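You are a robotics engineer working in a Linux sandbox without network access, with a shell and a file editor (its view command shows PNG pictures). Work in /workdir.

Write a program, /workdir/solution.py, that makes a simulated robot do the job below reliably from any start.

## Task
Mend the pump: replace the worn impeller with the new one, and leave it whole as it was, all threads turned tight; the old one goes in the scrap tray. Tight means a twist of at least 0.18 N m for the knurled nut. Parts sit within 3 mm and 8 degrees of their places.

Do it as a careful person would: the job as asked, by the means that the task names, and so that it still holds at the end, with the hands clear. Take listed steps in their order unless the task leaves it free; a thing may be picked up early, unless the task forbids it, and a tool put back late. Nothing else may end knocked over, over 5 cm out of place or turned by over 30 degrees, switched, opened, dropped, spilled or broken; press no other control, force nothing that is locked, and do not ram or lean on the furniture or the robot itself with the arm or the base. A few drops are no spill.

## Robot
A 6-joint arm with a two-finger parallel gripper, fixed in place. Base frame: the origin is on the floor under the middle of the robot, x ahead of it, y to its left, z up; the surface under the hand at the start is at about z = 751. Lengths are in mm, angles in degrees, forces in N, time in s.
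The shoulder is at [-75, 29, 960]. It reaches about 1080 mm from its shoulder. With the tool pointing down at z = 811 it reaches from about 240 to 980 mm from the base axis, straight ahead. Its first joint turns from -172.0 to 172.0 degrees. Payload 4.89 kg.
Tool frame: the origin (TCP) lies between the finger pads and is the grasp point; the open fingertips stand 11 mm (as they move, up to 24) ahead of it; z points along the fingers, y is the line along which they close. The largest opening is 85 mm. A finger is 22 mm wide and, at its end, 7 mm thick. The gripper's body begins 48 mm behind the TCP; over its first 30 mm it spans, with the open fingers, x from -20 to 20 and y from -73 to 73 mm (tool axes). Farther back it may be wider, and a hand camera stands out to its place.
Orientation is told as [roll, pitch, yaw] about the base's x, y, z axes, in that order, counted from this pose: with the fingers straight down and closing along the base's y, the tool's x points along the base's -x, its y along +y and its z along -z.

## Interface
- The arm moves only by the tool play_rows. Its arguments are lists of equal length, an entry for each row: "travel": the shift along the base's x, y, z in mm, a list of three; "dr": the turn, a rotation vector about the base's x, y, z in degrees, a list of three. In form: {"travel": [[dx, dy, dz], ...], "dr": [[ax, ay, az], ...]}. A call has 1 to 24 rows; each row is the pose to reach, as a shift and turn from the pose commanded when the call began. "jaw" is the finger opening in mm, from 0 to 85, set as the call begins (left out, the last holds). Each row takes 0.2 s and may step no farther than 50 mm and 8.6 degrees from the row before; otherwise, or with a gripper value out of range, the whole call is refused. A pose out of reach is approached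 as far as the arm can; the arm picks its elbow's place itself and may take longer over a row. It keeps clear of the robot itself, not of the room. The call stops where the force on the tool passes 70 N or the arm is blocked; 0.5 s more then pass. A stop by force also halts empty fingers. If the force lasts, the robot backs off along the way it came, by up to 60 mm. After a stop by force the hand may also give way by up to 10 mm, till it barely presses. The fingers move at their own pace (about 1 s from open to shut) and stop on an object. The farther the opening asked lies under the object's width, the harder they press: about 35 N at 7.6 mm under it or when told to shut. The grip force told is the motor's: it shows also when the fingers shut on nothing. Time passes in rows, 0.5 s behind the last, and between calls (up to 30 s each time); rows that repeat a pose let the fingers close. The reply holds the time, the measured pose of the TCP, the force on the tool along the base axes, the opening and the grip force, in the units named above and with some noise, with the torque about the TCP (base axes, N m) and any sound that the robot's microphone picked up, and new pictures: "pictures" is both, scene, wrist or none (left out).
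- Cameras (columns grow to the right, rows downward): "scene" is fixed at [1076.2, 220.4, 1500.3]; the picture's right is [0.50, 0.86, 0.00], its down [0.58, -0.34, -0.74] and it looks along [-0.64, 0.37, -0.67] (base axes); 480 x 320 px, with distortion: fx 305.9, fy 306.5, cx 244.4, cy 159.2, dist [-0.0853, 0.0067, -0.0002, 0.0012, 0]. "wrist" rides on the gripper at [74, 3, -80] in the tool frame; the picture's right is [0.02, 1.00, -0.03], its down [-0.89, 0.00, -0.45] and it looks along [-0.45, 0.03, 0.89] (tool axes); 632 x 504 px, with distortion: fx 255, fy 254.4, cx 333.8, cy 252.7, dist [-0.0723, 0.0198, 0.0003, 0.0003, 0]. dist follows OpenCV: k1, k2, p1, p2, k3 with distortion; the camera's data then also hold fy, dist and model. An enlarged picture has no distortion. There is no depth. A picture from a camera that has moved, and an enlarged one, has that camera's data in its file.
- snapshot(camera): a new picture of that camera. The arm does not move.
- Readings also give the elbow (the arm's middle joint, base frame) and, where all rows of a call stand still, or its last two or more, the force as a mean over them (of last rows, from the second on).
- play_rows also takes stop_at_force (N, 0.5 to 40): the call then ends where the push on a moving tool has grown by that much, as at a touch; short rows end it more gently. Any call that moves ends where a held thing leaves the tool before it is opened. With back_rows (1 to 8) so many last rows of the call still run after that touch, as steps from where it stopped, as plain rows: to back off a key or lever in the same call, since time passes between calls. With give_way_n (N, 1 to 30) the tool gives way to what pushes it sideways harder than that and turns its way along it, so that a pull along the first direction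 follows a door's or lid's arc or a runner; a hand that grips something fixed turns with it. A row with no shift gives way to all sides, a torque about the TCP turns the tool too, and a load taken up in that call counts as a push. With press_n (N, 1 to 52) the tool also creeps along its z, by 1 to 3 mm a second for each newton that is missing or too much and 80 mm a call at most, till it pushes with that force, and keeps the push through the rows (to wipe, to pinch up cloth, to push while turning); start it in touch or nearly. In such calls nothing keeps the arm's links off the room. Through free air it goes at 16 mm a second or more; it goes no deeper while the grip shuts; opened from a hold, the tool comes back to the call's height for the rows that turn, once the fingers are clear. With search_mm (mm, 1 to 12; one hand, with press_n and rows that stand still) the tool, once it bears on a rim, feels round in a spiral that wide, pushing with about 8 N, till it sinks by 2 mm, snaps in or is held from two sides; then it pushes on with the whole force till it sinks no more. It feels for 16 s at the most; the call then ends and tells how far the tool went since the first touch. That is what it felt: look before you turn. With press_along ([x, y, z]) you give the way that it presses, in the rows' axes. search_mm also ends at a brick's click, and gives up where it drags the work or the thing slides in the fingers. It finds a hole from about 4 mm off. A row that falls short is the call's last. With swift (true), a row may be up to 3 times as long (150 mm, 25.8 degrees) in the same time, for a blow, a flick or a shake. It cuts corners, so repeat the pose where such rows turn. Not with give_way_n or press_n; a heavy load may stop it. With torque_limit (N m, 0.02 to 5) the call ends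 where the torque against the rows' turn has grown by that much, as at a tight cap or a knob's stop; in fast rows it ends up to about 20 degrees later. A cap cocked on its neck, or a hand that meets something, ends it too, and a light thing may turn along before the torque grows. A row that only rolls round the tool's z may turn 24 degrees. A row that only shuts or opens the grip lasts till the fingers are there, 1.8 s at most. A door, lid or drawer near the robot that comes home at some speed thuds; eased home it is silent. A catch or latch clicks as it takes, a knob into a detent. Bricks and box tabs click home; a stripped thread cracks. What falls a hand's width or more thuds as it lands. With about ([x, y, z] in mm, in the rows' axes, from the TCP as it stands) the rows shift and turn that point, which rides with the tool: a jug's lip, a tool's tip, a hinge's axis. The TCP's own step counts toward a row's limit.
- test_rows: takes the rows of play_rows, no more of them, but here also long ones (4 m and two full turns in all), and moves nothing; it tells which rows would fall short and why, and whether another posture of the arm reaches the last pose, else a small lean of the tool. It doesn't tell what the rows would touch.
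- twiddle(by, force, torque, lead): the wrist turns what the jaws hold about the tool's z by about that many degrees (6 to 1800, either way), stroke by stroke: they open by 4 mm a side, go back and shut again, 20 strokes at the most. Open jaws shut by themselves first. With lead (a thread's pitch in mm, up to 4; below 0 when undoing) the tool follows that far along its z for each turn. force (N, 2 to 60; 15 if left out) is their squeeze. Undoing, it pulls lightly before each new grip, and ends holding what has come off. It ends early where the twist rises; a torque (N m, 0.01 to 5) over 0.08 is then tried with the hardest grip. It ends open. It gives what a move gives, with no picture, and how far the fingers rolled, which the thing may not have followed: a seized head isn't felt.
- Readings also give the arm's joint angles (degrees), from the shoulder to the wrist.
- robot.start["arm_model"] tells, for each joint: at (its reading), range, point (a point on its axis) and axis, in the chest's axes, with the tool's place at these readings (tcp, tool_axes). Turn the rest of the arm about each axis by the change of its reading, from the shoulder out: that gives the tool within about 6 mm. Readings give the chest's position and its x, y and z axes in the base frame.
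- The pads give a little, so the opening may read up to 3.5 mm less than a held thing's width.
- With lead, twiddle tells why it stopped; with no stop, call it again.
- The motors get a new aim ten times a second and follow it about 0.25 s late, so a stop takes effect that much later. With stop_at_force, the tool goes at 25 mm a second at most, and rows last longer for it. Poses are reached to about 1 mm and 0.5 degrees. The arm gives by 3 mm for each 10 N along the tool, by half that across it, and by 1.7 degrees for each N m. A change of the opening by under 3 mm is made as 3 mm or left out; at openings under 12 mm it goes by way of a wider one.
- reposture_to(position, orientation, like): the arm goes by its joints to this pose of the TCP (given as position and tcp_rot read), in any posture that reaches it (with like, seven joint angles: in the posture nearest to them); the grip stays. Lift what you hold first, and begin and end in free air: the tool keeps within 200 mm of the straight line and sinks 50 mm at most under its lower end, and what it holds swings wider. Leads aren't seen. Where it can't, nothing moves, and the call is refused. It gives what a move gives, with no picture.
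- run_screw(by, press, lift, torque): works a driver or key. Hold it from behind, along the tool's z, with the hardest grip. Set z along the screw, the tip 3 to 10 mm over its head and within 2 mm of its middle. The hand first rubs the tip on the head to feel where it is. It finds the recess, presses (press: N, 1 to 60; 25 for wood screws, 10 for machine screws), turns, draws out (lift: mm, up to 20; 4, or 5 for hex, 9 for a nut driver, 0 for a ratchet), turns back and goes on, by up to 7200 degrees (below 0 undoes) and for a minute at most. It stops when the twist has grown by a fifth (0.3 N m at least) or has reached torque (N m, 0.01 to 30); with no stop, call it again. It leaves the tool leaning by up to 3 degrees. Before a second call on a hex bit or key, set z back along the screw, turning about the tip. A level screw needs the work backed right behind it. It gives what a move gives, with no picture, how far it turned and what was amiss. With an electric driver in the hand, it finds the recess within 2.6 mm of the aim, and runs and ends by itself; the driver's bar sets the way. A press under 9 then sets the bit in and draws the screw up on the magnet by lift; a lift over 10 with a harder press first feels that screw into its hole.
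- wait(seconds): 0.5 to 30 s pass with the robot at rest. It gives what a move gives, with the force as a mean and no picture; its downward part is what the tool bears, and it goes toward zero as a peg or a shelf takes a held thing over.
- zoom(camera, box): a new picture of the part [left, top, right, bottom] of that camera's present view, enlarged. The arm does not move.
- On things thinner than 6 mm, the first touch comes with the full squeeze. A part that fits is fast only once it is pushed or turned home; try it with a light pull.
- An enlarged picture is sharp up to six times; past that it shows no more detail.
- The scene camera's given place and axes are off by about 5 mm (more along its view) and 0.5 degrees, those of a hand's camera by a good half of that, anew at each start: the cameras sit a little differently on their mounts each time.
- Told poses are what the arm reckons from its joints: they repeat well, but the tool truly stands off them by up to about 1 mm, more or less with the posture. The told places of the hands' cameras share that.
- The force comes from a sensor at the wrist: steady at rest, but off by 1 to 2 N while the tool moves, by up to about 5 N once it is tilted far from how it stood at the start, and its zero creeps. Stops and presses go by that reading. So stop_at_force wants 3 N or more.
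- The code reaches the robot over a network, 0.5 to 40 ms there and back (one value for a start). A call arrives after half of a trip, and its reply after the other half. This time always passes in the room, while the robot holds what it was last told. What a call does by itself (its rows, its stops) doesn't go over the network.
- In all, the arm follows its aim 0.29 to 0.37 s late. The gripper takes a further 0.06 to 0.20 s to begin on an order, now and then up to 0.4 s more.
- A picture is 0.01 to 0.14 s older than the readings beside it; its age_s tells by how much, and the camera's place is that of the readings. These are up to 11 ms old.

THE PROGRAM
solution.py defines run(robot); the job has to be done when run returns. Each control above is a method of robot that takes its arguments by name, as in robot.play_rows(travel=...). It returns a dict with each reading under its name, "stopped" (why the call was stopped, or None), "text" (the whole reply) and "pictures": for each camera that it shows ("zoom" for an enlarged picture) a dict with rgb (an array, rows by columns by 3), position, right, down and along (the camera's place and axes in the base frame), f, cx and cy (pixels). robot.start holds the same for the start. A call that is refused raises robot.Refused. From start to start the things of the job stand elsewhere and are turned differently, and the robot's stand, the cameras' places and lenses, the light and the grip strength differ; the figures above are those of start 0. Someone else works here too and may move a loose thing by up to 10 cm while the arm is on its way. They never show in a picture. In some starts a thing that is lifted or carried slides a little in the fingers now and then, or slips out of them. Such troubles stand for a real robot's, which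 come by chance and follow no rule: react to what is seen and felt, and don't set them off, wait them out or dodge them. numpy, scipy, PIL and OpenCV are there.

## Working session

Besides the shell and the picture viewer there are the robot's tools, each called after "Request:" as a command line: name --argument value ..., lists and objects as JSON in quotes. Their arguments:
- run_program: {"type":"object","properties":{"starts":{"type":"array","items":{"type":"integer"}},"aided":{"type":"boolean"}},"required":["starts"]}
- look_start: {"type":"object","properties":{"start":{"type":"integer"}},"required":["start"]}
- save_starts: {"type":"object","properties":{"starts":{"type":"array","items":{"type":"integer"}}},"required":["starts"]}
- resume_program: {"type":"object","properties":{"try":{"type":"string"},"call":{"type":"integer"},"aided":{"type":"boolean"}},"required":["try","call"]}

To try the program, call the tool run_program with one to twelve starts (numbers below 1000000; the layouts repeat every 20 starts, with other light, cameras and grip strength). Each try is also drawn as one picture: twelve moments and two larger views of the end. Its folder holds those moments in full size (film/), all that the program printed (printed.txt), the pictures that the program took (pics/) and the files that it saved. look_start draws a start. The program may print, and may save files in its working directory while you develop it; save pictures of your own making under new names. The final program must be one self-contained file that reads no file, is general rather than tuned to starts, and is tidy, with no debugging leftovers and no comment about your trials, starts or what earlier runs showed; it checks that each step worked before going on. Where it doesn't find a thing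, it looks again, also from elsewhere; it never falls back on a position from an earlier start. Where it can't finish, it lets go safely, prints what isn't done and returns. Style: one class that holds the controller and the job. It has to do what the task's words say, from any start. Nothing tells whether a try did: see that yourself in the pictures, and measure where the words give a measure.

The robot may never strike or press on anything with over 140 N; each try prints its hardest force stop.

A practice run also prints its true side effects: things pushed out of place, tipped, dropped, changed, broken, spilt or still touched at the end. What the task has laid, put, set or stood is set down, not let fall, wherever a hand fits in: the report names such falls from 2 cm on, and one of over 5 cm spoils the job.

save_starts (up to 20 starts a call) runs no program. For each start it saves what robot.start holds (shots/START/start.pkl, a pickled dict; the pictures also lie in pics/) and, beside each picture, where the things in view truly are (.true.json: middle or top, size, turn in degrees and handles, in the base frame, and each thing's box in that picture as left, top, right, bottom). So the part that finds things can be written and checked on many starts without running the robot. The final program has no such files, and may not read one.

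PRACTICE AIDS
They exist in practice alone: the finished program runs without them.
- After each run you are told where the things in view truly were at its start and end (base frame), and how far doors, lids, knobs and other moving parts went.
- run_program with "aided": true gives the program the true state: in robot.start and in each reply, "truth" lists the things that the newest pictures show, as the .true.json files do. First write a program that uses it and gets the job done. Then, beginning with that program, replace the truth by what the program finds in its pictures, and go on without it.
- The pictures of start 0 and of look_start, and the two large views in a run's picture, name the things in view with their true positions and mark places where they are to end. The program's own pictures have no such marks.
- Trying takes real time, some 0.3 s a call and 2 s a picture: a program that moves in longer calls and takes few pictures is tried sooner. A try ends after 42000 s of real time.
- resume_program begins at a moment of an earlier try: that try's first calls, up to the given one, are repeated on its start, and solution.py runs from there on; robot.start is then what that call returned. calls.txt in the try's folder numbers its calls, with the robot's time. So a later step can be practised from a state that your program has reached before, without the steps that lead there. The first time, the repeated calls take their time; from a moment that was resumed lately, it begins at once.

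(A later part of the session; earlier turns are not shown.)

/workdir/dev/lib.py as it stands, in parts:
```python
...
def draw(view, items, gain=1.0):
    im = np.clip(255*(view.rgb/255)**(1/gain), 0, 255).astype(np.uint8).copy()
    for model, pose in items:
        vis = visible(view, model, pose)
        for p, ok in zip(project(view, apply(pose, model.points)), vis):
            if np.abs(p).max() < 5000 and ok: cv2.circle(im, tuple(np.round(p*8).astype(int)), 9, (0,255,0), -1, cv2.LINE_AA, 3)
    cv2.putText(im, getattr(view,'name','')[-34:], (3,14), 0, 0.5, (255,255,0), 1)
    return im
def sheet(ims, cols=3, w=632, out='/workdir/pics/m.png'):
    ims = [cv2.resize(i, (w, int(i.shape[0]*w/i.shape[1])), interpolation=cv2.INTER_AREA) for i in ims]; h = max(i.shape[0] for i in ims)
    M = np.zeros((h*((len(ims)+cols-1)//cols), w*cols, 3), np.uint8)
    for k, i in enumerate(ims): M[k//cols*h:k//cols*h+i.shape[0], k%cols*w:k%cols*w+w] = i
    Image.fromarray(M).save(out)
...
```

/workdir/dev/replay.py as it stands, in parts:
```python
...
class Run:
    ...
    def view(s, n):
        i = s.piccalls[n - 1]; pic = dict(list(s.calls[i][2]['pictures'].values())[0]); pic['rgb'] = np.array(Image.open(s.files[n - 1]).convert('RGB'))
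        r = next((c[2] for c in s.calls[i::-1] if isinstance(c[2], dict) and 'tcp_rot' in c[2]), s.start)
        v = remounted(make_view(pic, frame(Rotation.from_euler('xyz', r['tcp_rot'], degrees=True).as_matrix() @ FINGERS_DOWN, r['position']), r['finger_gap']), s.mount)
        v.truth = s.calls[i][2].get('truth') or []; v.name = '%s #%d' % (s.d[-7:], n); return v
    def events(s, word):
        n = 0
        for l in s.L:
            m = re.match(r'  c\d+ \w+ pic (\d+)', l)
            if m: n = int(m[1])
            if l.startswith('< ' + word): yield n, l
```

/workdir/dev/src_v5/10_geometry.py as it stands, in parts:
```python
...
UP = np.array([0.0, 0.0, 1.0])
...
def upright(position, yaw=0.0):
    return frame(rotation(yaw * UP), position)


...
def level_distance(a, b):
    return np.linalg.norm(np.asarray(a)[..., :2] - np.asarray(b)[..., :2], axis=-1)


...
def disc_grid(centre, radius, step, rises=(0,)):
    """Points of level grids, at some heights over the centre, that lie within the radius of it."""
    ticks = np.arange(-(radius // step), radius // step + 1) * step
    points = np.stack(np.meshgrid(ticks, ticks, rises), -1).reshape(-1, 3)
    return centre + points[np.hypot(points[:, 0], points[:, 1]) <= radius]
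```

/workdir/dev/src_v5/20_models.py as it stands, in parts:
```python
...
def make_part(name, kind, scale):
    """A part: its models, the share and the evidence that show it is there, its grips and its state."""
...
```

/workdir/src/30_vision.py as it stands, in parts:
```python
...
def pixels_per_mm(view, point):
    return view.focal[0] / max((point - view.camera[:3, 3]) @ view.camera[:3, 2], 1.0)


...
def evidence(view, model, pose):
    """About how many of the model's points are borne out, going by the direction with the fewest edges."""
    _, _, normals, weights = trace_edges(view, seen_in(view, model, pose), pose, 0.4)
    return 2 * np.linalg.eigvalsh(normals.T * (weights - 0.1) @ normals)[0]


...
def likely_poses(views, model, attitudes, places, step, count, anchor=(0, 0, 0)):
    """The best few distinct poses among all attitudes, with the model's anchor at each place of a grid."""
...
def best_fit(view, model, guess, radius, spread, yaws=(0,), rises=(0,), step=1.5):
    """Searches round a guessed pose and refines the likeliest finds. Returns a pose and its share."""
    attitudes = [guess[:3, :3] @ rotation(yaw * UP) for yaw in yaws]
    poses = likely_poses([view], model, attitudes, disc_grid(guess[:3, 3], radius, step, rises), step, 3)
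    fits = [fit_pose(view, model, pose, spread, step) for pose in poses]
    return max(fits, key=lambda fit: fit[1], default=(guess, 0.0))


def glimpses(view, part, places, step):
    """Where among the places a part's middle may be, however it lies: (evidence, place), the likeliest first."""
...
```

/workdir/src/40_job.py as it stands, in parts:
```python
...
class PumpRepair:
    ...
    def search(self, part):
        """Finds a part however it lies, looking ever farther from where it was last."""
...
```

```bash
cd /workdir && n=$(grep -n "^! set_down" runs/028_start160/log.txt | head -1 | cut -d: -f1); grep "< free_spot" runs/028_start160/log.txt; sed -n $((n-14)),$((n+28))p runs/028_start160/log.txt | cut -c1-250
```

```text
< free_spot [490.58 465.66 751.04]
< free_spot [514.48 389.6  751.04]
< free_spot [754.78 361.51 751.04]
< free_spot [642.42 433.71 751.04]
< free_spot [633.77 369.44 751.04]
  c248 t 416.5 1 [0. 0. 0.] [0. 0. 0.] {'jaw': 0} -> [577.7, 613.3, 903.3] [-0.1, -0.3, 16.7] j 23.6 F [0.7, -0.1, 0.7] Tz -0.01 gap 41.0 38.3 
  c249 t 419.4 11 [ 0.   0.  26.3] [0. 0. 0.] {'stop_at_force': 12} -> [577.6, 613.3, 928.9] [-0.1, -0.3, 16.7] j 23.6 F [0.5, -0.1, -0.9] Tz -0.02 gap 41.0 37.6 
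> set_down  751.0402803138667
  c250 t 422.6 13 [  64.7 -179.7  -93.9] [-0.   0.  13.3]  -> [641.9, 433.2, 835.0] [0.1, -0.3, 29.7] j -3.8 F [0.3, 0.1, -0.1] Tz 0.0 gap 41.0 38.4 
> check_hold
> sight cover 
  c251 t 423.5 1 [0. 0. 0.] [0. 0. 0.]  -> [642.1, 433.3, 835.2] [0.1, -0.3, 29.7] j -3.8 F [0.5, 0.1, 0.1] Tz 0.0 gap 41.0 38.0 
  c252 zoom pic 32 [78, 95, 557, 477]
    fit pic 32 n 216 [642.42 433.16 801.26] yaw -0.5 tilt 0.3 share 0.74 0.0s
< sight cover [642.42 433.16 801.26] yaw -0.5 tilt 0.3 
< check_hold in_hand [-0.03 -0.33 33.94] yaw -149.8 tilt 179.5
  c253 t 424.5 1 [-0.2  0.6 -2.2] [-0.1 -0.3  0.3]  -> [641.9, 434.4, 832.9] [0.1, -0.3, 30.2] j -4.2 F [0.9, 0.1, -0.1] Tz 0.0 gap 41.0 38.0 
  c254 t 426.7 8 [  0.   -0.5 -39.9] [-0.1 -0.3 -0.2] {'stop_at_force': 5} -> [642.2, 433.5, 793.0] [-0.3, -0.7, 30.2] j -4.1 F [0.8, 0.2, -0.2] Tz 0.0 gap 41.0 39.0 
  c255 t 428.1 11 [ -0.3   0.4 -20. ] [ 0.   0.3 -0.2] {'stop_at_force': 5} -> [642.1, 433.7, 789.9] [-0.3, -0.7, 30.2] j -4.1 F [0.2, -0.4, 0.3] Tz 0.01 gap 41.0 38.1 stopped in row 4: the force on the tool changed by as much as was asked; the comma
! set_down something is in the way under the cover
> back_off
  c256 t 431.9 16 [  0.   0. 158.] [0. 0. 0.]  -> [642.0, 433.5, 948.1] [-0.3, -0.7, 30.2] j -4.1 F [0.6, -0.3, -1.0] Tz -0.02 gap 41.0 38.8 
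> free_spot cover
  c257 t 433.8 6 [-138.4   92.1   89.8] [-0.1  0.7  8.4]  -> [503.6, 525.4, 1037.6] [-0.2, 0.0, 38.3] j 0.4 F [0.7, -0.1, -0.8] Tz -0.01 gap 41.0 39.1 
  c258 t 434.7 1 [0. 0. 0.] [0. 0. 0.]  -> [503.6, 525.4, 1037.6] [-0.2, 0.0, 38.3] j 0.4 F [0.8, -0.3, -0.9] Tz -0.02 gap 41.0 39.0 
  c259 snapshot pic 33 
< free_spot [633.77 369.44 751.04]
> set_down  751.0402803138667
  c260 t 438.0 12 [ 129.8 -155.6 -202.6] [  0.2  -0.4 -23.3]  -> [633.1, 369.9, 834.5] [-0.2, -0.2, 15.2] j 6.4 F [0.3, -0.2, -0.2] Tz 0.0 gap 41.0 38.7 
> check_hold
> sight cover 
  c261 t 438.8 1 [0. 0. 0.] [0. 0. 0.]  -> [633.2, 369.8, 834.8] [-0.2, -0.2, 15.2] j 6.4 F [0.2, -0.2, -0.3] Tz -0.01 gap 41.0 38.4 
  c262 zoom pic 34 [77, 96, 556, 477]
    fit pic 34 n 216 [633.21 369.22 796.03] yaw -15.7 tilt 0.6 share 0.73 0.0s
< sight cover [633.21 369.22 796.03] yaw -15.7 tilt 0.6 
< check_hold in_hand [ 0.28 -0.43 38.77] yaw -149.1 tilt 179.2
  c263 t 439.8 1 [0.2 0.1 3. ] [ 0.2 -0.5 -0.2]  -> [633.6, 370.1, 838.7] [-0.1, -0.8, 14.7] j 6.9 F [0.9, 0.2, -0.7] Tz 0.0 gap 41.0 38.3 
  c264 t 442.3 9 [ -0.2  -0.2 -40.9] [-0.   0.   0.3] {'stop_at_force': 5} -> [633.2, 369.8, 796.9] [-0.1, -0.8, 15.2] j 6.4 F [1.1, 0.0, -0.5] Tz 0.0 gap 41.0 38.4 
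  c265 t 444.2 10 [  0.2   0.1 -19.1] [-0.   0.  -0.2] {'stop_at_force': 5} -> [632.9, 369.9, 789.8] [-0.1, -0.8, 15.2] j 6.4 F [0.3, 0.5, 1.2] Tz 0.02 gap 41.0 38.3 stopped in row 7: the force on the tool changed by as much as was asked; the command
  c266 t 445.5 1 [0. 0. 0.] [0. 0. 0.] {'jaw': 56.005179130337524} -> [632.9, 369.9, 789.8] [-0.1, -0.8, 15.2] j 6.4 F [0.5, 0.5, 0.8] Tz 0.0 gap 56.2 0.2 
  c267 t 446.9 4 [-0.5 -0.1 35. ] [0. 0. 0.]  -> [632.9, 369.9, 824.1] [-0.1, -0.8, 15.2] j 6.4 F [0.7, 0.2, -0.7] Tz -0.02 gap 56.2 0.0 
> sight cover 
  c268 t 447.8 1 [0. 0. 0.] [0. 0. 0.]  -> [632.9, 369.9, 823.9] [-0.1, -0.8, 15.2] j 6.4 F [0.4, 0.2, -0.5] Tz -0.02 gap 56.2 0.1 
  c269 zoom pic 35 [120, 88, 508, 398]
    fit pic 35 n 216 [633.35 369.7  751.25] yaw -15.8 tilt 0.3 share 0.78 0.0s
< sight cover [633.35 369.7  751.25] yaw -15.8 tilt 0.3 
> attempt put the worn impeller in the tray 
> sight_pump
```

```bash
cd /workdir && n=$(grep -n "slipped" runs/028_start151/log.txt | head -1 | cut -d: -f1); tail -n +$((n-3)) runs/028_start151/log.txt | grep "^[!]\|< identify\|< choose\|< free\|out of reach\|^> attempt\|< sight " | cut -c1-360 | head -60
```

```text
! pick_up the first nut slipped out of the fingers
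! fetch the first nut slipped out of the fingers
! put_on_stud the first nut slipped out of the fingers
< identify first nut [536.57 439.61 756.  ] yaw -87.6 tilt 179.4 
< choose_grip (0, -132, 0, 0)
< sight first nut [536.03 438.78 756.21] yaw -85.7 tilt 179.8 
< free_spot [334.59 397.1  741.74]
< identify first nut [340.79 388.15 750.94] yaw -105.4 tilt 91.2 
< choose_grip (180, 72, 0, 0)
< sight first nut [340.98 387.22 752.22] yaw -129.9 tilt 90.4 
< free_spot [334.59 397.1  741.74]
< identify first nut None 
< identify first nut None 
< identify first nut None 
< identify first nut None 
< identify first nut None 
< identify first nut None 
< identify first nut None 
< identify first nut None 
< identify first nut None 
  c564 t 886.0 7 [-63.6 -82.7  -0.1] [ -0.1  -0.  -38.1]  -> [38.8, 403.4, 1071.2] [0.0, 0.1, 32.0] j 41.6 F [-0.7, 0.8, 0.4] Tz -0.01 gap 85.2 0.0 out of reach, approached as far as the arm can: row 7 (row 7: the arm would meet the robot's body; short by 28.0 mm and 3.0 degrees)
! identify the arm does not get there
! search the arm does not get there
! retrieve the arm does not get there
< identify first nut None 
< identify first nut None 
< identify first nut None 
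< identify first nut None 
< identify first nut None 
< identify first nut None 
< identify first nut None 
  c671 t 1071.8 7 [-57.5 -81.6  -0.4] [ -0.2   0.3 -37.7]  -> [36.3, 403.9, 1071.6] [0.1, -0.1, 33.5] j 40.5 F [-1.1, 1.1, -0.2] Tz -0.01 gap 85.2 0.0 out of reach, approached as far as the arm can: row 7 (row 7: the arm would meet the robot's body; short by 28.0 mm and 3.0 degrees)
! identify the arm does not get there
! search the arm does not get there
! retrieve the arm does not get there
< identify first nut None 
< identify first nut None 
< identify first nut [337.28 397.84 740.05] yaw -58.2 tilt 0.2 
< choose_grip (60, 0, 0, 0)
< sight first nut [336.08 397.17 741.72] yaw -58.2 tilt 0.1 
< sight first nut [335.85 396.62 771.06] yaw -58.2 tilt 0.3 
< sight first nut [336.16 638.69 902.21] yaw -5.1 tilt 0.7 
< sight first nut [336.2  638.14 869.23] yaw -5.1 tilt 0.1 
> attempt screw on nut 2 
< choose_grip (45, 8, 0, 0)
< sight second nut None 
! grasp the second nut is no longer where it was seen
! pick_up the second nut is no longer where it was seen
! fetch the second nut is no longer where it was seen
! put_on_stud the second nut is no longer where it was seen
< identify second nut None 
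< identify second nut None 
< identify second nut [191.15 390.92 740.2 ] yaw 4.1 tilt 0.8 
< choose_grip (90, 12, 0, 0)
< sight second nut [190.69 389.97 742.08] yaw 4.1 tilt 0.4 
< sight second nut [190.47 395.2  772.  ] yaw 4.1 tilt 0.9 
< free_spot [334.82 397.03 741.74]
< sight second nut [335.95 397.15 791.66] yaw -74.9 tilt 0.7 
< sight second nut [335.16 397.25 741.75] yaw -75.3 tilt 0.3 
< choose_grip (150, 0, 0, 0)
```

```bash
cd /workdir && grep -n "< free_spot\|< sight second" runs/028_start151/log.txt | head; n=$(grep -n "< identify first nut None" runs/028_start151/log.txt | head -1 | cut -d: -f1); sed -n $((n-42)),$((n+40))p runs/028_start151/log.txt | grep -v "1 \[0. 0. 0.\] \[0. 0. 0.\]  ->" | cut -c1-230
```

```text
95:< free_spot [497.53 457.   741.74]
176:< free_spot [245.45 384.8  741.74]
246:< sight second nut [245.45 384.14 792.71] yaw 39.4 tilt 0.1 
257:< sight second nut [245.13 384.42 741.67] yaw 39.8 tilt 0.0 
263:< free_spot [501.68 380.73 741.74]
340:< free_spot [370.   400.56 741.74]
649:< free_spot [334.59 397.1  741.74]
709:< free_spot [334.59 397.1  741.74]
1359:< sight second nut None 
1461:< sight second nut [190.69 389.97 742.08] yaw 4.1 tilt 0.4 
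  c424 t 659.9 6 [-4.1  8.5 28.5] [0. 0. 0.] {'stop_at_force': 12} -> [329.3, 409.0, 797.1] [-1.8, -18.3, -58.4] j 109.0 F [-0.7, 0.6, 1.3] Tz 0.0 gap 23.6 32.5 
> free_spot first nut
  c425 t 664.5 20 [-19.6  74.  241.3] [  3.9  21.  106. ]  -> [309.6, 483.3, 1038.3] [0.5, -0.1, 48.2] j 0.0 F [-1.1, 0.2, -1.1] Tz 0.0 gap 23.6 32.2 
  c427 snapshot pic 69 
< free_spot [334.59 397.1  741.74]
> set_down  741.7358775269759
  c428 t 668.9 13 [  37.1  -79.7 -224.2] [-35.8  43.5 -16.5]  -> [346.8, 403.7, 814.1] [0.0, 56.3, 30.2] j 3.4 F [3.3, 2.1, -0.5] Tz 0.01 gap 23.6 32.8 
  c429 t 669.7 1 [-0.1 -0.2 -2. ] [ 0.2 -0.3 -0.2]  -> [346.9, 403.8, 812.1] [-0.1, 55.5, 30.0] j 3.6 F [3.3, 2.0, -0.1] Tz 0.01 gap 23.6 33.2 
  c430 t 672.2 9 [ -0.2  -0.3 -40. ] [-0.2  0.5 -0.1] {'stop_at_force': 5} -> [346.6, 403.1, 771.7] [0.0, 56.3, 30.2] j 3.4 F [3.6, 2.2, -0.2] Tz 0.02 gap 23.6 32.9 
  c431 t 674.1 10 [  0.1   0.4 -19.6] [ 0.2 -0.3 -0.2] {'stop_at_force': 5} -> [346.4, 403.1, 763.2] [0.0, 56.3, 30.2] j 3.4 F [3.6, 1.8, 0.7] Tz -0.05 gap 23.6 32.8 stopped in row 7: the force on the tool changed by as much as wa
  c432 t 675.4 1 [0. 0. 0.] [0. 0. 0.] {'jaw': 39.102378220718236} -> [346.4, 403.1, 763.2] [0.0, 56.3, 30.2] j 3.4 F [3.7, 1.7, 0.2] Tz -0.06 gap 39.6 0.0 
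  c433 t 676.9 4 [25.2 14.6 19.4] [0. 0. 0.]  -> [371.7, 418.0, 782.6] [0.0, 56.3, 30.2] j 3.3 F [3.5, 1.9, -0.5] Tz -0.03 gap 39.6 0.0 
> search first nut
  c434 t 678.3 1 [0. 0. 0.] [0. 0. 0.] {'jaw': 85.0} -> [371.7, 417.9, 782.5] [0.0, 56.3, 29.8] j 3.4 F [3.3, 1.8, -0.3] Tz -0.04 gap 85.2 0.1 
  c435 t 680.8 9 [-16.2  -4.4 289.2] [ 31.9 -46.5   8.6]  -> [355.2, 413.1, 1071.8] [-0.3, 0.0, 39.0] j 0.3 F [-1.0, 0.5, -0.2] Tz -0.01 gap 85.2 0.1 
> likely_places first nut 
  c437 zoom pic 70 [223, 43, 467, 238]
< likely_places [336.12 397.67 758.65] [array([289.8 , 501.43, 754.36]), array([293.25, 479.22, 758.52]), array([267.01, 473.98, 762.02])]
> identify first nut  35
  c438 t 691.0 11 [-202.7  264.4    0. ] [ 0.3  0.2 31.9]  -> [152.6, 678.0, 1071.5] [0.0, 0.0, 71.0] j -0.1 F [-0.6, 0.7, 0.0] Tz 0.0 gap 85.2 0.1 
  c440 zoom pic 71 [137, 28, 242, 112]
  c441 t 694.1 8 [  62.5 -246.9    0.3] [ -0.1  -0.  -19.7]  -> [215.5, 430.9, 1072.1] [0.4, -0.3, 51.4] j 1.6 F [-1.0, 1.0, 0.4] Tz 0.01 gap 85.2 0.0 
  c443 zoom pic 72 [286, 180, 392, 264]
  c444 t 697.5 9 [277.1 -26.6  -0.4] [ -0.3   0.  -21.4]  -> [493.0, 404.4, 1072.0] [-0.2, 0.1, 30.0] j 0.1 F [-1.3, 0.5, -0.1] Tz 0.02 gap 85.2 0.1 
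  c446 zoom pic 73 [445, 0, 553, 86]
  c447 t 700.4 7 [-168.3  139.7   -0.4] [ 0.2  0.3 21.3]  -> [323.8, 543.9, 1071.5] [0.1, 0.1, 51.4] j -0.1 F [-1.0, 0.1, -0.2] Tz 0.0 gap 85.2 0.1 
  c449 zoom pic 74 [288, 75, 394, 159]
    afar [294.34 492.74 762.16] yaw 20.9 tilt 87.7 12
    afar [297.93 496.11 755.05] yaw -66.0 tilt 106.4 12
    afar [295.98 494.14 754.66] yaw 38.9 tilt 88.0 11
    afar [295.17 494.45 756.28] yaw 68.3 tilt 73.4 9
    afar [293.4  505.42 757.13] yaw 177.8 tilt 155.2 -4
    afar [294.76 491.58 764.99] yaw 21.9 tilt 87.7 12
    afar [290.33 505.04 762.64] yaw -178.0 tilt 133.8 -3
    afar [291.01 506.   760.83] yaw 179.8 tilt 134.2 -3
    afar [294.52 511.11 763.83] yaw 14.1 tilt 92.1 9
< identify first nut None 
> identify first nut  35
  c450 t 706.8 6 [-160.5  114.6    0.5] [-0.1 -0.3 18.1]  -> [163.1, 659.2, 1071.3] [0.1, 0.1, 69.3] j 0.2 F [-0.8, 0.4, -0.5] Tz 0.02 gap 85.2 0.0 
  c452 zoom pic 75 [137, 28, 243, 112]
  c453 t 709.9 8 [  59.  -231.5    0.1] [ -0.1  -0.1 -19.8]  -> [222.2, 427.1, 1071.8] [0.0, 0.0, 49.7] j 2.5 F [-1.1, 0.7, -0.3] Tz 0.02 gap 85.2 0.0 
  c455 zoom pic 76 [283, 174, 388, 258]
  c456 t 713.4 9 [268.9 -50.2  -0.4] [  0.1  -0.  -22.1]  -> [491.7, 377.1, 1071.3] [0.0, -0.2, 27.6] j 0.0 F [-1.2, 1.1, -0.2] Tz 0.01 gap 85.2 0.0 
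  c458 zoom pic 77 [442, 0, 551, 87]
  c459 t 716.3 7 [-162.4  143.8    0.4] [-0.1  0.2 21.9]  -> [328.6, 521.3, 1072.0] [-0.1, 0.3, 49.4] j 0.1 F [-0.7, 0.4, -0.4] Tz -0.01 gap 85.2 0.1 
  c461 zoom pic 78 [290, 75, 395, 159]
    afar [297.31 479.11 752.97] yaw 58.9 tilt 67.7 8
    afar [294.78 496.68 755.24] yaw 65.5 tilt 106.2 8
    afar [297.86 477.23 756.69] yaw 61.6 tilt 67.7 9
    afar [293.65 477.02 762.34] yaw 80.7 tilt 62.5 6
    afar [296.76 493.6  763.36] yaw 51.4 tilt 106.2 8
    afar [295.21 493.17 763.32] yaw 81.9 tilt 123.5 5
    afar [295.05 476.27 764.45] yaw 78.2 tilt 66.7 7
    afar [295.84 494.24 759.22] yaw 36.0 tilt 95.1 2
    afar [295.55 494.47 760.02] yaw 41.1 tilt 106.1 7
< identify first nut None 
> identify first nut  35
  c462 t 723.1 7 [-197.1  126.7   -0.3] [ 0.3 -0.1 22.4]  -> [132.1, 648.0, 1071.4] [-0.3, 0.0, 71.7] j 0.3 F [-1.0, 0.9, -0.3] Tz 0.01 gap 85.2 0.0 
  c464 zoom pic 79 [140, 28, 245, 112]
  c465 t 726.0 7 [  70.  -213.9    0.3] [  0.1   0.3 -20.2]  -> [201.9, 433.5, 1072.2] [0.4, -0.1, 51.6] j 3.0 F [-2.0, 0.8, -0.4] Tz 0.01 gap 85.2 0.1 
  c467 zoom pic 80 [277, 166, 382, 250]
  c468 t 729.4 9 [265.5 -54.9  -0.5] [ -0.2  -0.2 -22.6]  -> [467.5, 378.6, 1071.4] [0.0, -0.1, 28.9] j 0.1 F [-1.8, 1.0, -0.8] Tz 0.01 gap 85.2 0.0 
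  c470 zoom pic 81 [442, 0, 553, 88]
  c471 t 732.3 7 [-165.9  138.1    0.2] [-0.1  0.2 22.5]  -> [300.9, 516.7, 1071.2] [-0.2, -0.1, 51.5] j 0.0 F [-1.3, 0.9, -0.3] Tz -0.01 gap 85.2 0.0 
  c473 zoom pic 82 [290, 74, 396, 158]
    afar [277.62 476.59 767.85] yaw 32.8 tilt 111.6 19
    afar [277.63 478.21 768.03] yaw 51.6 tilt 110.3 15
    afar [259.66 473.2  762.16] yaw 27.4 tilt 53.8 7
    afar [268.75 477.   754.96] yaw 173.6 tilt 21.1 4
```

```bash
cd /workdir && cat src/30_vision.py | sed -n 1,290p
```

```text
# ---------------------------------------------------------------- pictures


def make_view(picture, tool=None, gap=None):
    """A picture freed of distortion, with its camera and the directions of its edges."""
    focal = np.array([picture["f"], picture.get("fy", picture["f"])])
    centre = np.array([picture["cx"], picture["cy"]]) - 0.5
    rgb = np.ascontiguousarray(picture["rgb"], dtype=np.float32)
    if picture.get("dist") is not None:
        lens = np.array([[focal[0], 0, centre[0]], [0, focal[1], centre[1]], [0, 0, 1]])
        maps = cv2.initUndistortRectifyMap(lens, np.asarray(picture["dist"], float), None, lens,
                                           rgb.shape[1::-1], cv2.CV_32FC1)
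        rgb = cv2.remap(rgb, *maps, cv2.INTER_LINEAR, borderMode=cv2.BORDER_REPLICATE)
    axes = Rotation.from_matrix(np.column_stack([picture[k] for k in ("right", "down", "along")]))
    smooth = np.log(cv2.GaussianBlur(rgb, (0, 0), 0.9) + 40)
    dx, dy = (cv2.Scharr(smooth, -1, *order, scale=1 / 32) for order in ((1, 0), (0, 1)))
    xx, yy, xy = (dx * dx).mean(-1), (dy * dy).mean(-1), (dx * dy).mean(-1)
    return SimpleNamespace(rgb=rgb, camera=frame(axes.as_matrix(), picture["position"]), focal=focal,
                           centre=centre, tool=tool, gap=gap, screens=[],
                           edges=np.dstack([xx - yy, 2 * xy, xx + yy]),
                           grain=float(6 * np.percentile(xx + yy, 35) + 2e-5))


def altered(view, **changes):
    return SimpleNamespace(**{**vars(view), **changes})


def remounted(view, error):
    """The view with its camera shifted and turned on its bracket."""
    return altered(view, camera=view.tool @ nudged(np.linalg.inv(view.tool) @ view.camera, error))


def project(view, points):
    local = (np.asarray(points) - view.camera[:3, 3]) @ view.camera[:3, :3]
    return local[..., :2] / np.maximum(local[..., 2:], 1.0) * view.focal + view.centre


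def pixels_per_mm(view, point):
    return view.focal[0] / max((point - view.camera[:3, 3]) @ view.camera[:3, 2], 1.0)


def in_picture(view, pixels, margin=2):
    return np.all((pixels > margin) & (pixels < np.array(view.rgb.shape[1::-1]) - 1 - margin), axis=-1)


def sample(image, columns, rows):
    """Values of an image at a 2-D array of places; zero outside it."""
    return cv2.remap(image, columns.astype(np.float32), rows.astype(np.float32), cv2.INTER_LINEAR)


def crosses_slab(start, step, low, high):
    """The stretch of start + t * step that lies between two bounds."""
    step = np.where(np.abs(step) < 1e-9, 1e-9, step)
    a, b = (low - start) / step, (high - start) / step
    return np.minimum(a, b), np.maximum(a, b)


def behind_solids(points, eye, solids):
    """Which points an upright cylinder (x, y, radius, bottom, top) hides from the eye."""
    hidden = np.zeros(len(points), bool)
    step = eye - points
    square = np.maximum((step[:, :2] ** 2).sum(1), 1e-9)
    for x, y, radius, bottom, top in solids:
        offset = points[:, :2] - (x, y)
        nearest = -(offset * step[:, :2]).sum(1) / square
        reach = nearest ** 2 - ((offset ** 2).sum(1) - (radius - 0.3) ** 2) / square
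        half = np.sqrt(np.maximum(reach, 0))
        enter, leave = crosses_slab(points[:, 2], step[:, 2], bottom + 0.3, top - 0.3)
        hidden |= np.maximum(np.maximum(enter, nearest - half), 0) < np.minimum(leave, nearest + half)
    return hidden


def behind_hand(view, points):
    """Which points the gripper, or the part that it holds, hides."""
    hidden = np.zeros(len(points), bool)
    if view.tool is None:
        return hidden
    to_tool = np.linalg.inv(view.tool)
    start = apply(to_tool, points)
    step = apply(to_tool, view.camera[:3, 3]) - start
    for low, high in hand_boxes(view.gap):
        enter, leave = crosses_slab(start, step, low, high)
        hidden |= np.maximum(enter.max(1), 0) < np.minimum(leave.min(1), 1)
    for pose, solids in view.screens:
        to_screen = np.linalg.inv(pose)
        hidden |= behind_solids(apply(to_screen, points), apply(to_screen, view.camera[:3, 3]), solids)
    return hidden


def seen_in(view, model, pose):
    return seen_from(model, apply(np.linalg.inv(pose), view.camera[:3, 3]))


def shown(view, points):
    """Which points lie in the picture and clear of the hand."""
    flat = points.reshape(-1, 3)
    return (in_picture(view, project(view, flat)) & ~behind_hand(view, flat)).reshape(points.shape[:-1])


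def visible(view, model, pose):
    """Which of the model's edge points the view shows at this pose."""
    eye = apply(np.linalg.inv(pose), view.camera[:3, 3])
    return shown(view, apply(pose, model.points)) & ~behind_solids(model.points, eye, model.solids)


def edge_directions(view, blur=0.0):
    """Doubled edge directions as vectors of length up to one, spread over blur pixels."""
    field = view.edges / (view.edges[..., 2:] + view.grain)
    if blur > 0.5:
        field = cv2.GaussianBlur(field, (0, 0), blur)
        field = field / (0.75 * field[..., 2:] + 0.25)
    return np.ascontiguousarray(field[..., :2])


def match(view, field, model, attitude, places):
    """How well the picture's edges run along the model's (-1 to 1), for each of many places."""
    eye = (view.camera[:3, 3] - places.mean(0)) @ attitude
    flanked, model = model.flanked, seen_from(model, eye)
    keep = ~behind_solids(model.points, eye, model.solids)
    to_camera = attitude.T @ view.camera[:3, :3]
    point = (model.points[keep] @ to_camera).T.astype(np.float32)
    tangent = (model.tangents[keep] @ to_camera).T.astype(np.float32)
    origins = ((places - view.camera[:3, 3]) @ view.camera[:3, :3]).astype(np.float32)
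    (fx, fy), (cx, cy) = view.focal.tolist(), view.centre.tolist()
    scores = []
    for origin in np.array_split(origins, len(origins) // 2000 + 1):
        depth = np.maximum(origin[:, 2:] + point[2], 1)
        u, v = (origin[:, :1] + point[0]) / depth, (origin[:, 1:2] + point[1]) / depth
        du, dv = tangent[0] - u * tangent[2], tangent[1] - v * tangent[2]
        seen = sample(field, u * fx + cx, v * fy + cy)
        cos, sin = np.array([dv * dv - du * du, -2 * du * dv]) / (du * du + dv * dv + 1e-9)
        agree = seen[..., 0] * cos + seen[..., 1] * sin
        one_sided = np.hypot((agree * cos).mean(1), (agree * sin).mean(1)) if flanked else 0
        scores.append(agree.mean(1) - one_sided)
    return np.concatenate(scores)


def trace_edges(view, model, pose, reach):
    """For each visible model point the nearest strong edge across it, within about reach mm.

    Returns the points' indices, the edges' pixels, their normals and their weights (0 to 1).
    """
    index = np.flatnonzero(visible(view, model, pose))
    if not len(index):
        return index, np.zeros((0, 2)), np.zeros((0, 2)), np.zeros(0)
    pixels = project(view, apply(pose, model.points[index]))
    along = unit(project(view, apply(pose, model.points[index] + 0.1 * model.tangents[index])) - pixels)
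    nx, ny = along[:, 1:], -along[:, :1]
    width = float(np.clip(reach * pixels_per_mm(view, pose[:3, 3]), 1.0, 40.0))
    steps = np.arange(-np.ceil(4 * width) - 1, np.ceil(4 * width) + 2) / 2
    seen = sample(view.edges, pixels[:, :1] + nx * steps, pixels[:, 1:] + ny * steps)
    across = np.maximum(seen[..., 0] * (nx * nx - ny * ny) + 2 * seen[..., 1] * nx * ny, 0)
    strength = cv2.GaussianBlur(np.sqrt(across), (5, 1), 1.0)
    before, here, after = strength[:, :-2], strength[:, 1:-1], strength[:, 2:]
    clear = (across / (seen[..., 2] + view.grain))[:, 1:-1] ** 2
    merit = ((here >= before) & (here > after)) * clear * np.exp(-0.5 * (steps[1:-1] / width) ** 2)
    best = np.arange(len(index)), (merit * here ** 0.3).argmax(1)
    bend = np.minimum(before[best] - 2 * here[best] + after[best], -1e-9)
    offset = steps[1:-1][best[1]] + np.clip(0.25 * (before[best] - after[best]) / bend, -0.5, 0.5)
    normals = np.hstack([nx, ny])
    return index, pixels + normals * offset[:, None], normals, merit[best]


def fit_edges(arrange, spread, reaches, start=0.0):
    """Finds the parameters x for which the (view, model, pose) triples of arrange(x) lie on edges.

    spread is how far each parameter may be expected from zero. Returns x and the share of the
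    visible model that is borne out, for each triple.
    """
    spread = np.asarray(spread, float)
    x = np.zeros(len(spread)) + start

    def misses(values, traces):
        return np.concatenate([
            ((project(view, apply(pose, model.points[index])) - edges) * normals).sum(1)
            / pixels_per_mm(view, pose[:3, 3])
            for (view, model, pose), (index, edges, normals, _) in zip(arrange(values), traces)])

    for reach in reaches:
        traces = [trace_edges(*triple, reach) for triple in arrange(x)]
        weights = np.concatenate([trace[3] for trace in traces])
        miss = misses(x, traces)
        slopes = np.column_stack([(misses(x + 1e-3 * step, traces) - miss) / 1e-3 for step in np.diag(spread)])
        change = np.zeros(len(x))
        for _ in range(6):
            weighted = slopes.T * weights / (1 + ((miss + slopes @ change) / (0.6 * reach)) ** 2) ** 2 / 0.4 ** 2
            change = -np.linalg.solve(weighted @ slopes + np.eye(len(x)), weighted @ miss + x / spread)
        x = x + change * spread
    traces = [trace_edges(*triple, reaches[-1]) for triple in arrange(x)]
    return x, [trace[3].sum() / max(len(trace[3]), 0.3 * len(model.points))
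               for trace, (_, model, _) in zip(traces, arrange(x))]


def fit_pose(view, model, pose, spread, reach):
    """Refines a pose that is off by up to reach mm. Returns it and the share of the model borne out."""
    model = seen_in(view, model, pose)
    x, shares = fit_edges(lambda step: [(view, model, nudged(pose, step))], spread,
                          [*np.geomspace(reach, 0.4, 4 + int(reach / 2)), 0.4])
    return nudged(pose, x), shares[0]


def evidence(view, model, pose):
    """About how many of the model's points are borne out, going by the direction with the fewest edges."""
    _, _, normals, weights = trace_edges(view, seen_in(view, model, pose), pose, 0.4)
    return 2 * np.linalg.eigvalsh(normals.T * (weights - 0.1) @ normals)[0]


def fit_from_afar(views, model, pose):
    """Refines a pose on views that disagree by a few mm. Returns it and its evidence in the best three."""
    def arrange(x):
        return [(view, altered(seen, points=seen.points * (1 + x[6]), solids=seen.solids * (1 + x[6])),
                 shifted(nudged(pose, x), view.camera[:3, :2] @ offset))
                for view, seen, offset in zip(views, models, x[7:].reshape(-1, 2))]

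    grid = disc_grid(0, 5, 0.8)
    fields = [edge_directions(view, 0.4 * pixels_per_mm(view, pose[:3, 3])) for view in views]
    for reach in (2.5, 1.5):
        models = [seen_in(view, model, pose) for view in views]
        offsets = [grid[match(view, field, model, pose[:3, :3], pose[:3, 3] + grid @ view.camera[:3, :3].T).argmax()]
                   for view, field in zip(views, fields)]
        x, _ = fit_edges(arrange, [6, 6, 20, 8, 8, 8, 0.02] + [1, 1] * len(views), np.geomspace(reach, 0.4, 5),
                         np.append(np.zeros(7), np.array(offsets)[:, :2]))
        found, pose = sorted(evidence(*triple) for triple in arrange(x)), nudged(pose, x)
    return pose, np.mean(found[-3:])


def likely_poses(views, model, attitudes, places, step, count, anchor=(0, 0, 0)):
    """The best few distinct poses among all attitudes, with the model's anchor at each place of a grid."""
    scores = 0
    for view in views:
        field = edge_directions(view, 0.4 * step * pixels_per_mm(view, places.mean(0)))
        scores += np.array([match(view, field, model, attitude, places - attitude @ anchor) for attitude in attitudes])
    axes, poses = np.array(attitudes)[:, :, 2], []
    while len(poses) < count and scores.max() > 0:
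        turn, place = np.unravel_index(scores.argmax(), scores.shape)
        poses.append(frame(attitudes[turn], places[place] - attitudes[turn] @ anchor))
        scores[np.ix_(axes @ axes[turn] > 0.9, np.linalg.norm(places - places[place], axis=1) < 3 * step)] = 0
    return poses


def best_fit(view, model, guess, radius, spread, yaws=(0,), rises=(0,), step=1.5):
    """Searches round a guessed pose and refines the likeliest finds. Returns a pose and its share."""
    attitudes = [guess[:3, :3] @ rotation(yaw * UP) for yaw in yaws]
    poses = likely_poses([view], model, attitudes, disc_grid(guess[:3, 3], radius, step, rises), step, 3)
    fits = [fit_pose(view, model, pose, spread, step) for pose in poses]
    return max(fits, key=lambda fit: fit[1], default=(guess, 0.0))


def glimpses(view, part, places, step):
    """Where among the places a part's middle may be, however it lies: (evidence, place), the likeliest first."""
    def poses_near(model, attitudes, grid, spacing, count):
        return likely_poses([view], model, attitudes, grid, spacing, count, part.top / 2 * UP)

    standing = [rotation(yaw * UP) for yaw in range(0, max(part.period, 1), 5)]
    guesses, spots = [(part.model, pose) for pose in poses_near(part.model, standing, places, step, 8)], []
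    for pose in poses_near(part.outline, all_attitudes(22), places, step, 60):
        spot = middle_of(part, pose)
        if len(spots) < 10 and all(level_distance(spot, other) > 6 * step for other in spots):
            spots.append(spot)
            grid = disc_grid(spot, 6 * step, step / 2)
            guesses += [(part.outline, near) for near in poses_near(part.outline, all_attitudes(15), grid, step / 2, 4)]
    poses = [fit_pose(view, model, pose, (4, 4, 12, 8, 8, 8), step)[0] for model, pose in guesses]
    return sorted(((evidence(view, part.outline, pose), middle_of(part, pose)) for pose in poses),
                  key=lambda glimpse: -glimpse[0])


def colours_at(view, points):
    """The picture's colours at a 2-D array of points; black outside it."""
    pixels = project(view, points)
    return sample(view.rgb, pixels[..., 0], pixels[..., 1])


def blueness(rgb):
    return np.clip(((rgb[..., 2] - rgb[..., 0]) / (rgb[..., 2] + rgb[..., 0] + 20) - 0.08) / 0.2, 0, 1)


def redness(rgb):
    return np.log((rgb[..., 0] + 8) / (rgb[..., 1] + 8))


def level_map(centre, half, step):
    """A square level grid of points, as a 2-D array."""
    x, y = np.meshgrid(*[np.arange(-half, half + 1, step, dtype=float)] * 2)
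    return centre + np.stack([x, y, np.zeros_like(x)], -1)


def pump_candidates(view, count):
    """Places where a view from the side shows a dark top over a blue rim, a pale body and a blue foot."""
    places = level_map((ROUGH_TABLE_HEIGHT + BOARD_THICKNESS) * UP, 1000, 8)
    towards = view.camera[:3, 3] - places
```

```bash
cd /workdir && cat > dev/t15.py <<'E'
exec(open('/workdir/dev/replay.py').read())
R=Run('runs/028_start151'); part=make_part('n','nut',R.scale); ims=[]
for n,l in R.events('likely_places'):
    c=np.array(re.search(r'\[(.*?)\]',l)[1].split(),float)
    if n<70 or level_distance(c,(337,398))>115 or len(ims)>5: continue
    v=R.view(n); step=np.sqrt(part.radius)/2.8
    g=glimpses(v,part,disc_grid(c,110,step),step)
    print(n,c,[(round(f),m[:2].round()) for f,m in g[:8]])
    ims.append(draw(v,[(part.outline,upright((336.1,397.2,741.7)))]))
sheet(ims)
E
python3 dev/t15.py
```

```text
70 [336.12 397.67 758.65] [(34, array([290., 502.])), (27, array([247., 384.])), (24, array([292., 500.])), (24, array([248., 386.])), (21, array([293., 479.])), (19, array([293., 483.])), (18, array([267., 474.])), (18, array([247., 383.]))]
113 [336.12 397.67 758.65] [(30, array([291., 499.])), (30, array([268., 477.])), (27, array([245., 386.])), (26, array([293., 498.])), (25, array([246., 385.])), (24, array([246., 384.])), (24, array([248., 386.])), (22, array([248., 386.]))]
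148 [336.12 397.67 758.65] [(40, array([291., 500.])), (29, array([268., 477.])), (25, array([267., 480.])), (24, array([293., 499.])), (23, array([246., 385.])), (22, array([292., 501.])), (21, array([247., 387.])), (21, array([247., 387.]))]
169 [245.13 384.42 758.65] [(38, array([266., 479.])), (38, array([266., 479.])), (32, array([184., 455.])), (32, array([267., 477.])), (28, array([266., 479.])), (24, array([192., 389.])), (20, array([166., 456.])), (20, array([166., 456.]))]
```

View /workdir/pics/m.png

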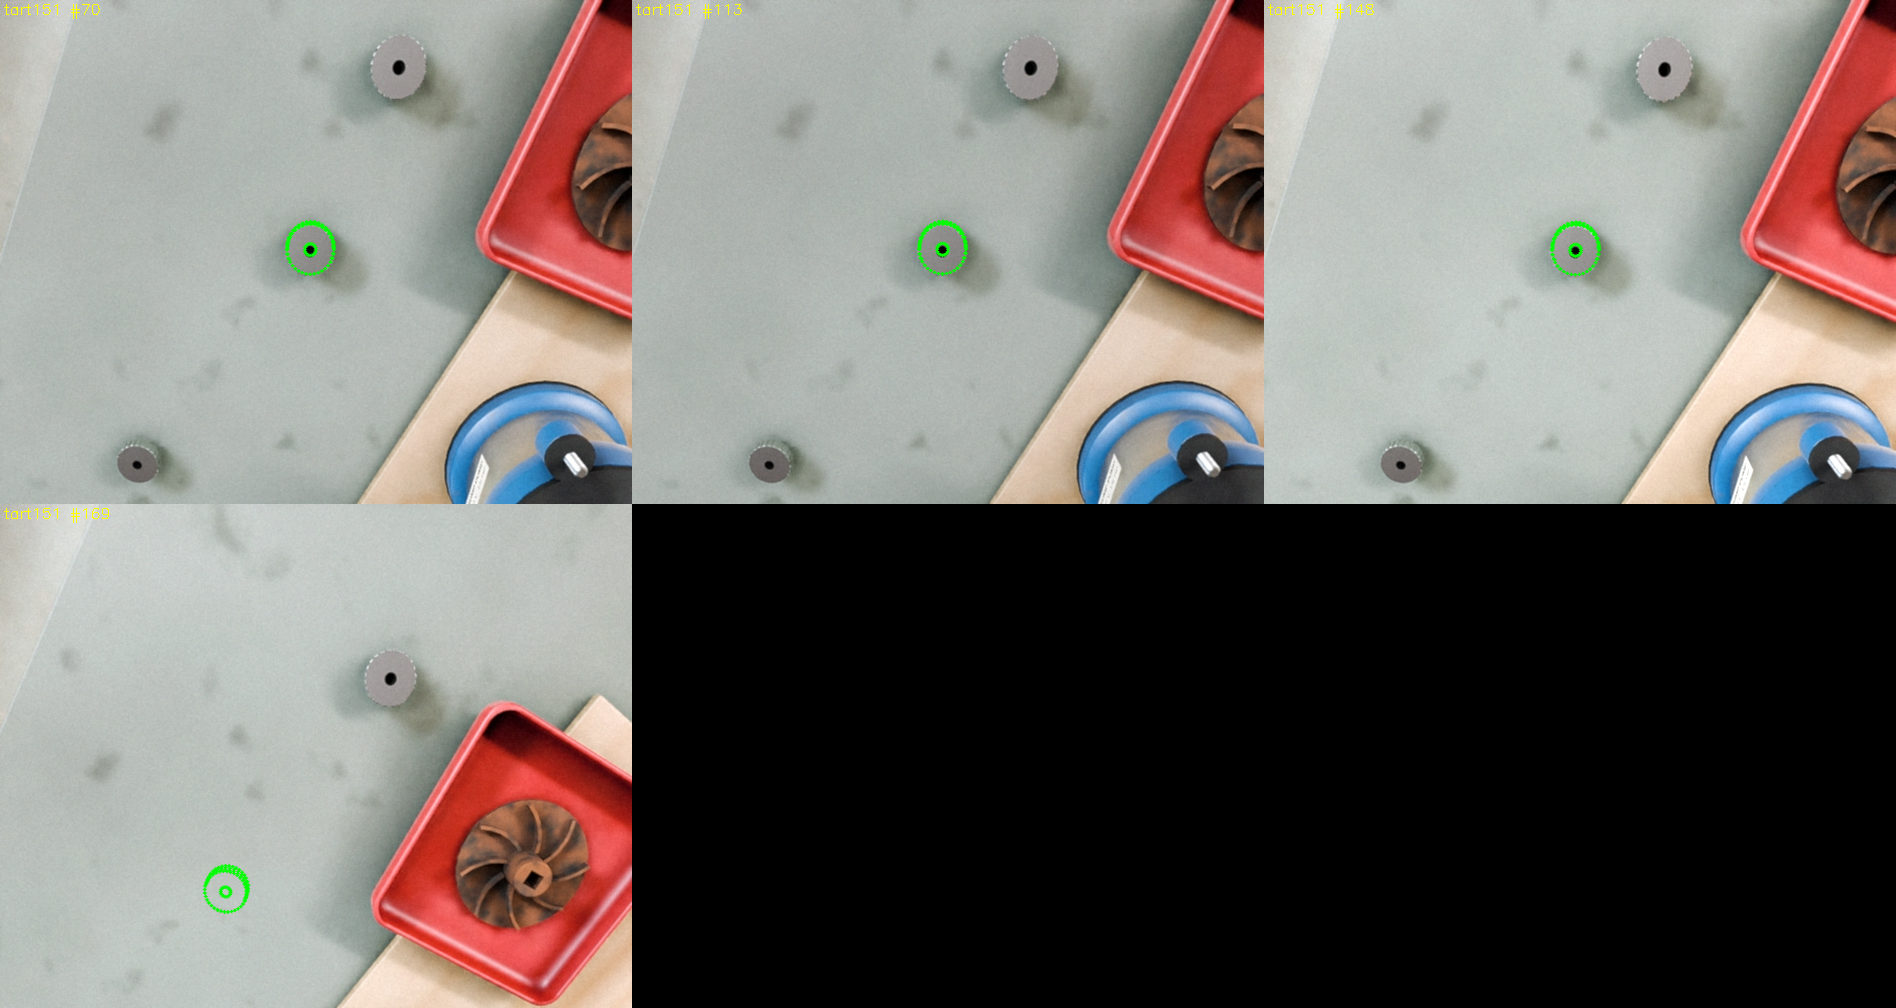

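```bash
cd /workdir && cat dev/ev.sh; cat dev/mkset.py; grep -l "glimpses" dev/*.py; nproc; sed -n '290,350p' src/30_vision.py | grep -n "def red_tray" -A32; cat > dev/t15.py <<'E'
exec(open('/workdir/dev/replay.py').read())
R=Run('runs/028_start151'); part=make_part('n','nut',R.scale); ims=[]
for n in (70,113,148):
    v=R.view(n); step=np.sqrt(part.radius)/2.8
    for P in ((336.1,397.2,741.7),(245.1,384.4,741.7),(501.7,380.7,741.7)):
        pose,share=best_fit(v,part.model,upright(P),5,(4,4,12,8,8,8),step=1)
        print(n,P,'share %.2f ev outline %.0f model %.0f'%(share,evidence(v,part.outline,pose),evidence(v,part.model,pose)), 'grain %.5f ppm %.1f'%(v.grain,pixels_per_mm(v,np.array(P))))
    c=np.array([336.12,397.67,758.65])
    print([p[:2,3].round() for p in likely_poses([v],part.model,[np.eye(3)],disc_grid(c,110,step),step,8,part.top/2*UP)])
E
python3 dev/t15.py; grep -B12 "< identify first nut \[337" runs/028_start151/log.txt | grep afar;  grep -B12 "< identify second nut \[" runs/028_start151/log.txt | grep afar
```

```text
#!/bin/bash
# ev.sh run start [from-pattern] [n]
grep -n -E "^(INJECT|> attempt|< identify|< choose_grip|< sight |< check_hold|! |< free_spot)|stopped in|out of reach|sound" /workdir/runs/$1_start$2/log.txt | sed -E 's/ +/ /g; s/; the commanded pose is now the measured one//; s/ Tz [-0-9.]+//' | sed -n "/${3:-INJECT}/,\$p" | head -${4:-40} | cut -c1-${5:-230}
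exec(open('/workdir/dev/replay.py').read())
def aim(vs):
    A=np.zeros((3,3)); b=np.zeros(3)
    for v in vs:
        d=unit(v.camera[:3,:3]@np.append((np.array(v.rgb.shape[1::-1])/2-v.centre)/v.focal,1)); P=np.eye(3)-np.outer(d,d); A+=P; b+=P@v.camera[:3,3]
    return np.linalg.solve(A+1e-9*np.eye(3),b)
out=[]
for d in sorted(glob.glob('/workdir/runs/%s_start*'%sys.argv[1])):
    try: R=Run(d)
    except StopIteration: continue
    n=0; seen=[]; queue=[]; neg=0
    for l in R.L:
        m=re.match(r'  c\d+ \w+ pic (\d+)',l)
        if m: n=int(m[1])
        if l.startswith('INJECT'): seen=[]
        if l.startswith(('< glimpses','< likely_places')): queue=[np.array(x.split(','),float) for x in re.findall(r'array\(\[(.*?)\]\)',l)]
        if l.startswith('< identify'):
            mid=queue.pop(0)
            kind=next(k for k in ('nut','cover','impeller') if k in l); key=kind if kind!='impeller' else l.split()[2]+' impeller'
            if any(np.linalg.norm(mid-s)<12 for s in seen): continue
            seen.append(mid); T=[t for k in range(n-3,n+1) for t in R.calls[R.piccalls[k-1]][2].get('truth') or [] if key in t['name']]
            t=min(T,key=lambda t:np.linalg.norm(mid-t['centre']),default=None)
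            if t and np.linalg.norm((mid-t['centre'])*(1,1,.4))>(14 if kind=='nut' else 25): t=None
            if t is None:
                neg+=1
                if neg>6 and kind=='nut' and 'None' in l: continue
            out.append(dict(kind=kind,run=d,pics=list(range(n-3,n+1)),mid=mid,t=t,got='None' not in l))
pickle.dump(out,open('/workdir/dev/set%s.pkl'%sys.argv[1],'wb')); print(len(out),sum(o['t'] is not None for o in out))
dev/mkset.py
dev/t15.py
dev/t7.py
dev/t8.py
2
29:def red_tray(view, centre):
30-    """The tray's rim (its middle, width and corners): a red square band in the level plane round centre."""
31-    step = 3
32-    points, offsets = level_map(centre, 330, step), level_map(0, 120, step)
33-    red = (redness(colours_at(view, points)) - np.median(redness(view.rgb)) > 0.45) & shown(view, points)
34-    tray, best = None, 0.5
35-    for width, yaw in product(range(104, 150, 4), range(0, 90, 3)):
36-        beyond = np.abs(offsets @ rotation(yaw * UP)).max(-1) - width / 2
37-        inner, outer = np.abs(beyond + 5) < 5, np.abs(beyond - 5) < 5
38-        scores = cv2.filter2D(red.astype(np.float32), -1, inner / inner.sum() - outer / outer.sum())
39-        if scores.max() > best:
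40-            best, middle = scores.max(), points[np.unravel_index(scores.argmax(), scores.shape)]
41-            corners = middle + width / np.sqrt(2) * heading(yaw + 45.0 + 90 * np.arange(4))
42-            tray = SimpleNamespace(middle=middle, width=width, corners=corners)
43-    return tray
44-
45-
46-def clutter_map(view, points, likely_bare):
47-    """For a level map of points: how unlike bare table each looks, from 0 to 1, whatever cast the light gives it."""
48-    seen = shown(view, points)
49-    colour = np.log(cv2.GaussianBlur(colours_at(view, points), (0, 0), 1.0) + 10)
50-    light = colour.mean(-1)
51-    tint = colour - light[..., None]
52-    tint -= np.median(tint[likely_bare & seen], 0)
53-    light -= np.median(light[likely_bare & seen])
54-    cast = 0
55-    for _ in range(8):
56-        unlike = np.maximum((np.linalg.norm(tint - cast, axis=-1) - 0.035) / 0.05, (np.abs(light) - 0.45) / 0.4)
57-        bare = np.dstack([seen & (unlike < 0.2)] * 3).astype(np.float32)
58-        cast = cv2.GaussianBlur(tint * bare, (0, 0), 6) / (cv2.GaussianBlur(bare, (0, 0), 6) + 0.02)
59-    return np.where(seen, np.clip(unlike, 0, 1), 0.5).astype(np.float32)
60-
61-
70 (336.1, 397.2, 741.7) share 0.37 ev outline 21 model 19 grain 0.00010 ppm 1.8
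70 (245.1, 384.4, 741.7) share 0.45 ev outline 26 model 26 grain 0.00010 ppm 2.0
70 (501.7, 380.7, 741.7) share 0.61 ev outline 38 model 34 grain 0.00010 ppm 1.5
[array([246., 384.]), array([336., 398.]), array([334., 407.]), array([334., 403.]), array([264., 475.]), array([248., 393.]), array([332., 413.]), array([253., 381.])]
113 (336.1, 397.2, 741.7) share 0.40 ev outline 18 model 21 grain 0.00010 ppm 1.8
113 (245.1, 384.4, 741.7) share 0.43 ev outline 24 model 24 grain 0.00010 ppm 2.0
113 (501.7, 380.7, 741.7) share 0.65 ev outline 43 model 38 grain 0.00010 ppm 1.5
[array([248., 384.]), array([336., 398.]), array([334., 403.]), array([249., 394.]), array([335., 407.]), array([332., 412.]), array([245., 390.]), array([267., 474.])]
148 (336.1, 397.2, 741.7) share 0.35 ev outline 18 model 19 grain 0.00009 ppm 1.8
148 (245.1, 384.4, 741.7) share 0.43 ev outline 23 model 24 grain 0.00009 ppm 2.0
148 (501.7, 380.7, 741.7) share 0.65 ev outline 44 model 39 grain 0.00009 ppm 1.5
[array([248., 384.]), array([336., 398.]), array([335., 404.]), array([331., 400.]), array([248., 394.]), array([255., 381.]), array([267., 476.]), array([245., 399.])]
    afar [337.28 397.77 740.04] yaw 2.0 tilt 0.2 47
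    afar [337.19 397.7  740.09] yaw -55.1 tilt 0.4 47
    afar [337.28 397.84 740.05] yaw -58.2 tilt 0.2 48
    afar [337.22 397.73 740.09] yaw 148.9 tilt 0.2 46
    afar [338.26 399.32 740.23] yaw -120.4 tilt 6.6 36
    afar [337.14 397.83 760.53] yaw -177.8 tilt 179.7 33
    afar [337.15 397.63 740.06] yaw 106.7 tilt 0.6 47
    afar [337.19 397.68 740.05] yaw 97.7 tilt 0.4 47
    afar [337.14 397.79 760.58] yaw -54.9 tilt 179.6 31
    afar [191.15 390.92 740.2 ] yaw 4.1 tilt 0.8 42
    afar [191.38 391.16 740.15] yaw 151.9 tilt 0.5 41
    afar [191.14 390.9  740.21] yaw 4.1 tilt 0.9 42
    afar [191.38 391.28 740.17] yaw -54.9 tilt 0.7 42
    afar [191.19 391.02 740.24] yaw -29.4 tilt 0.4 42
    afar [191.64 391.54 740.12] yaw -153.9 tilt 2.0 40
    afar [191.23 391.03 740.23] yaw 150.6 tilt 0.3 42
    afar [191.24 391.12 760.72] yaw -179.0 tilt 179.8 27
    afar [191.2  391.12 760.74] yaw 6.6 tilt 179.6 26
```

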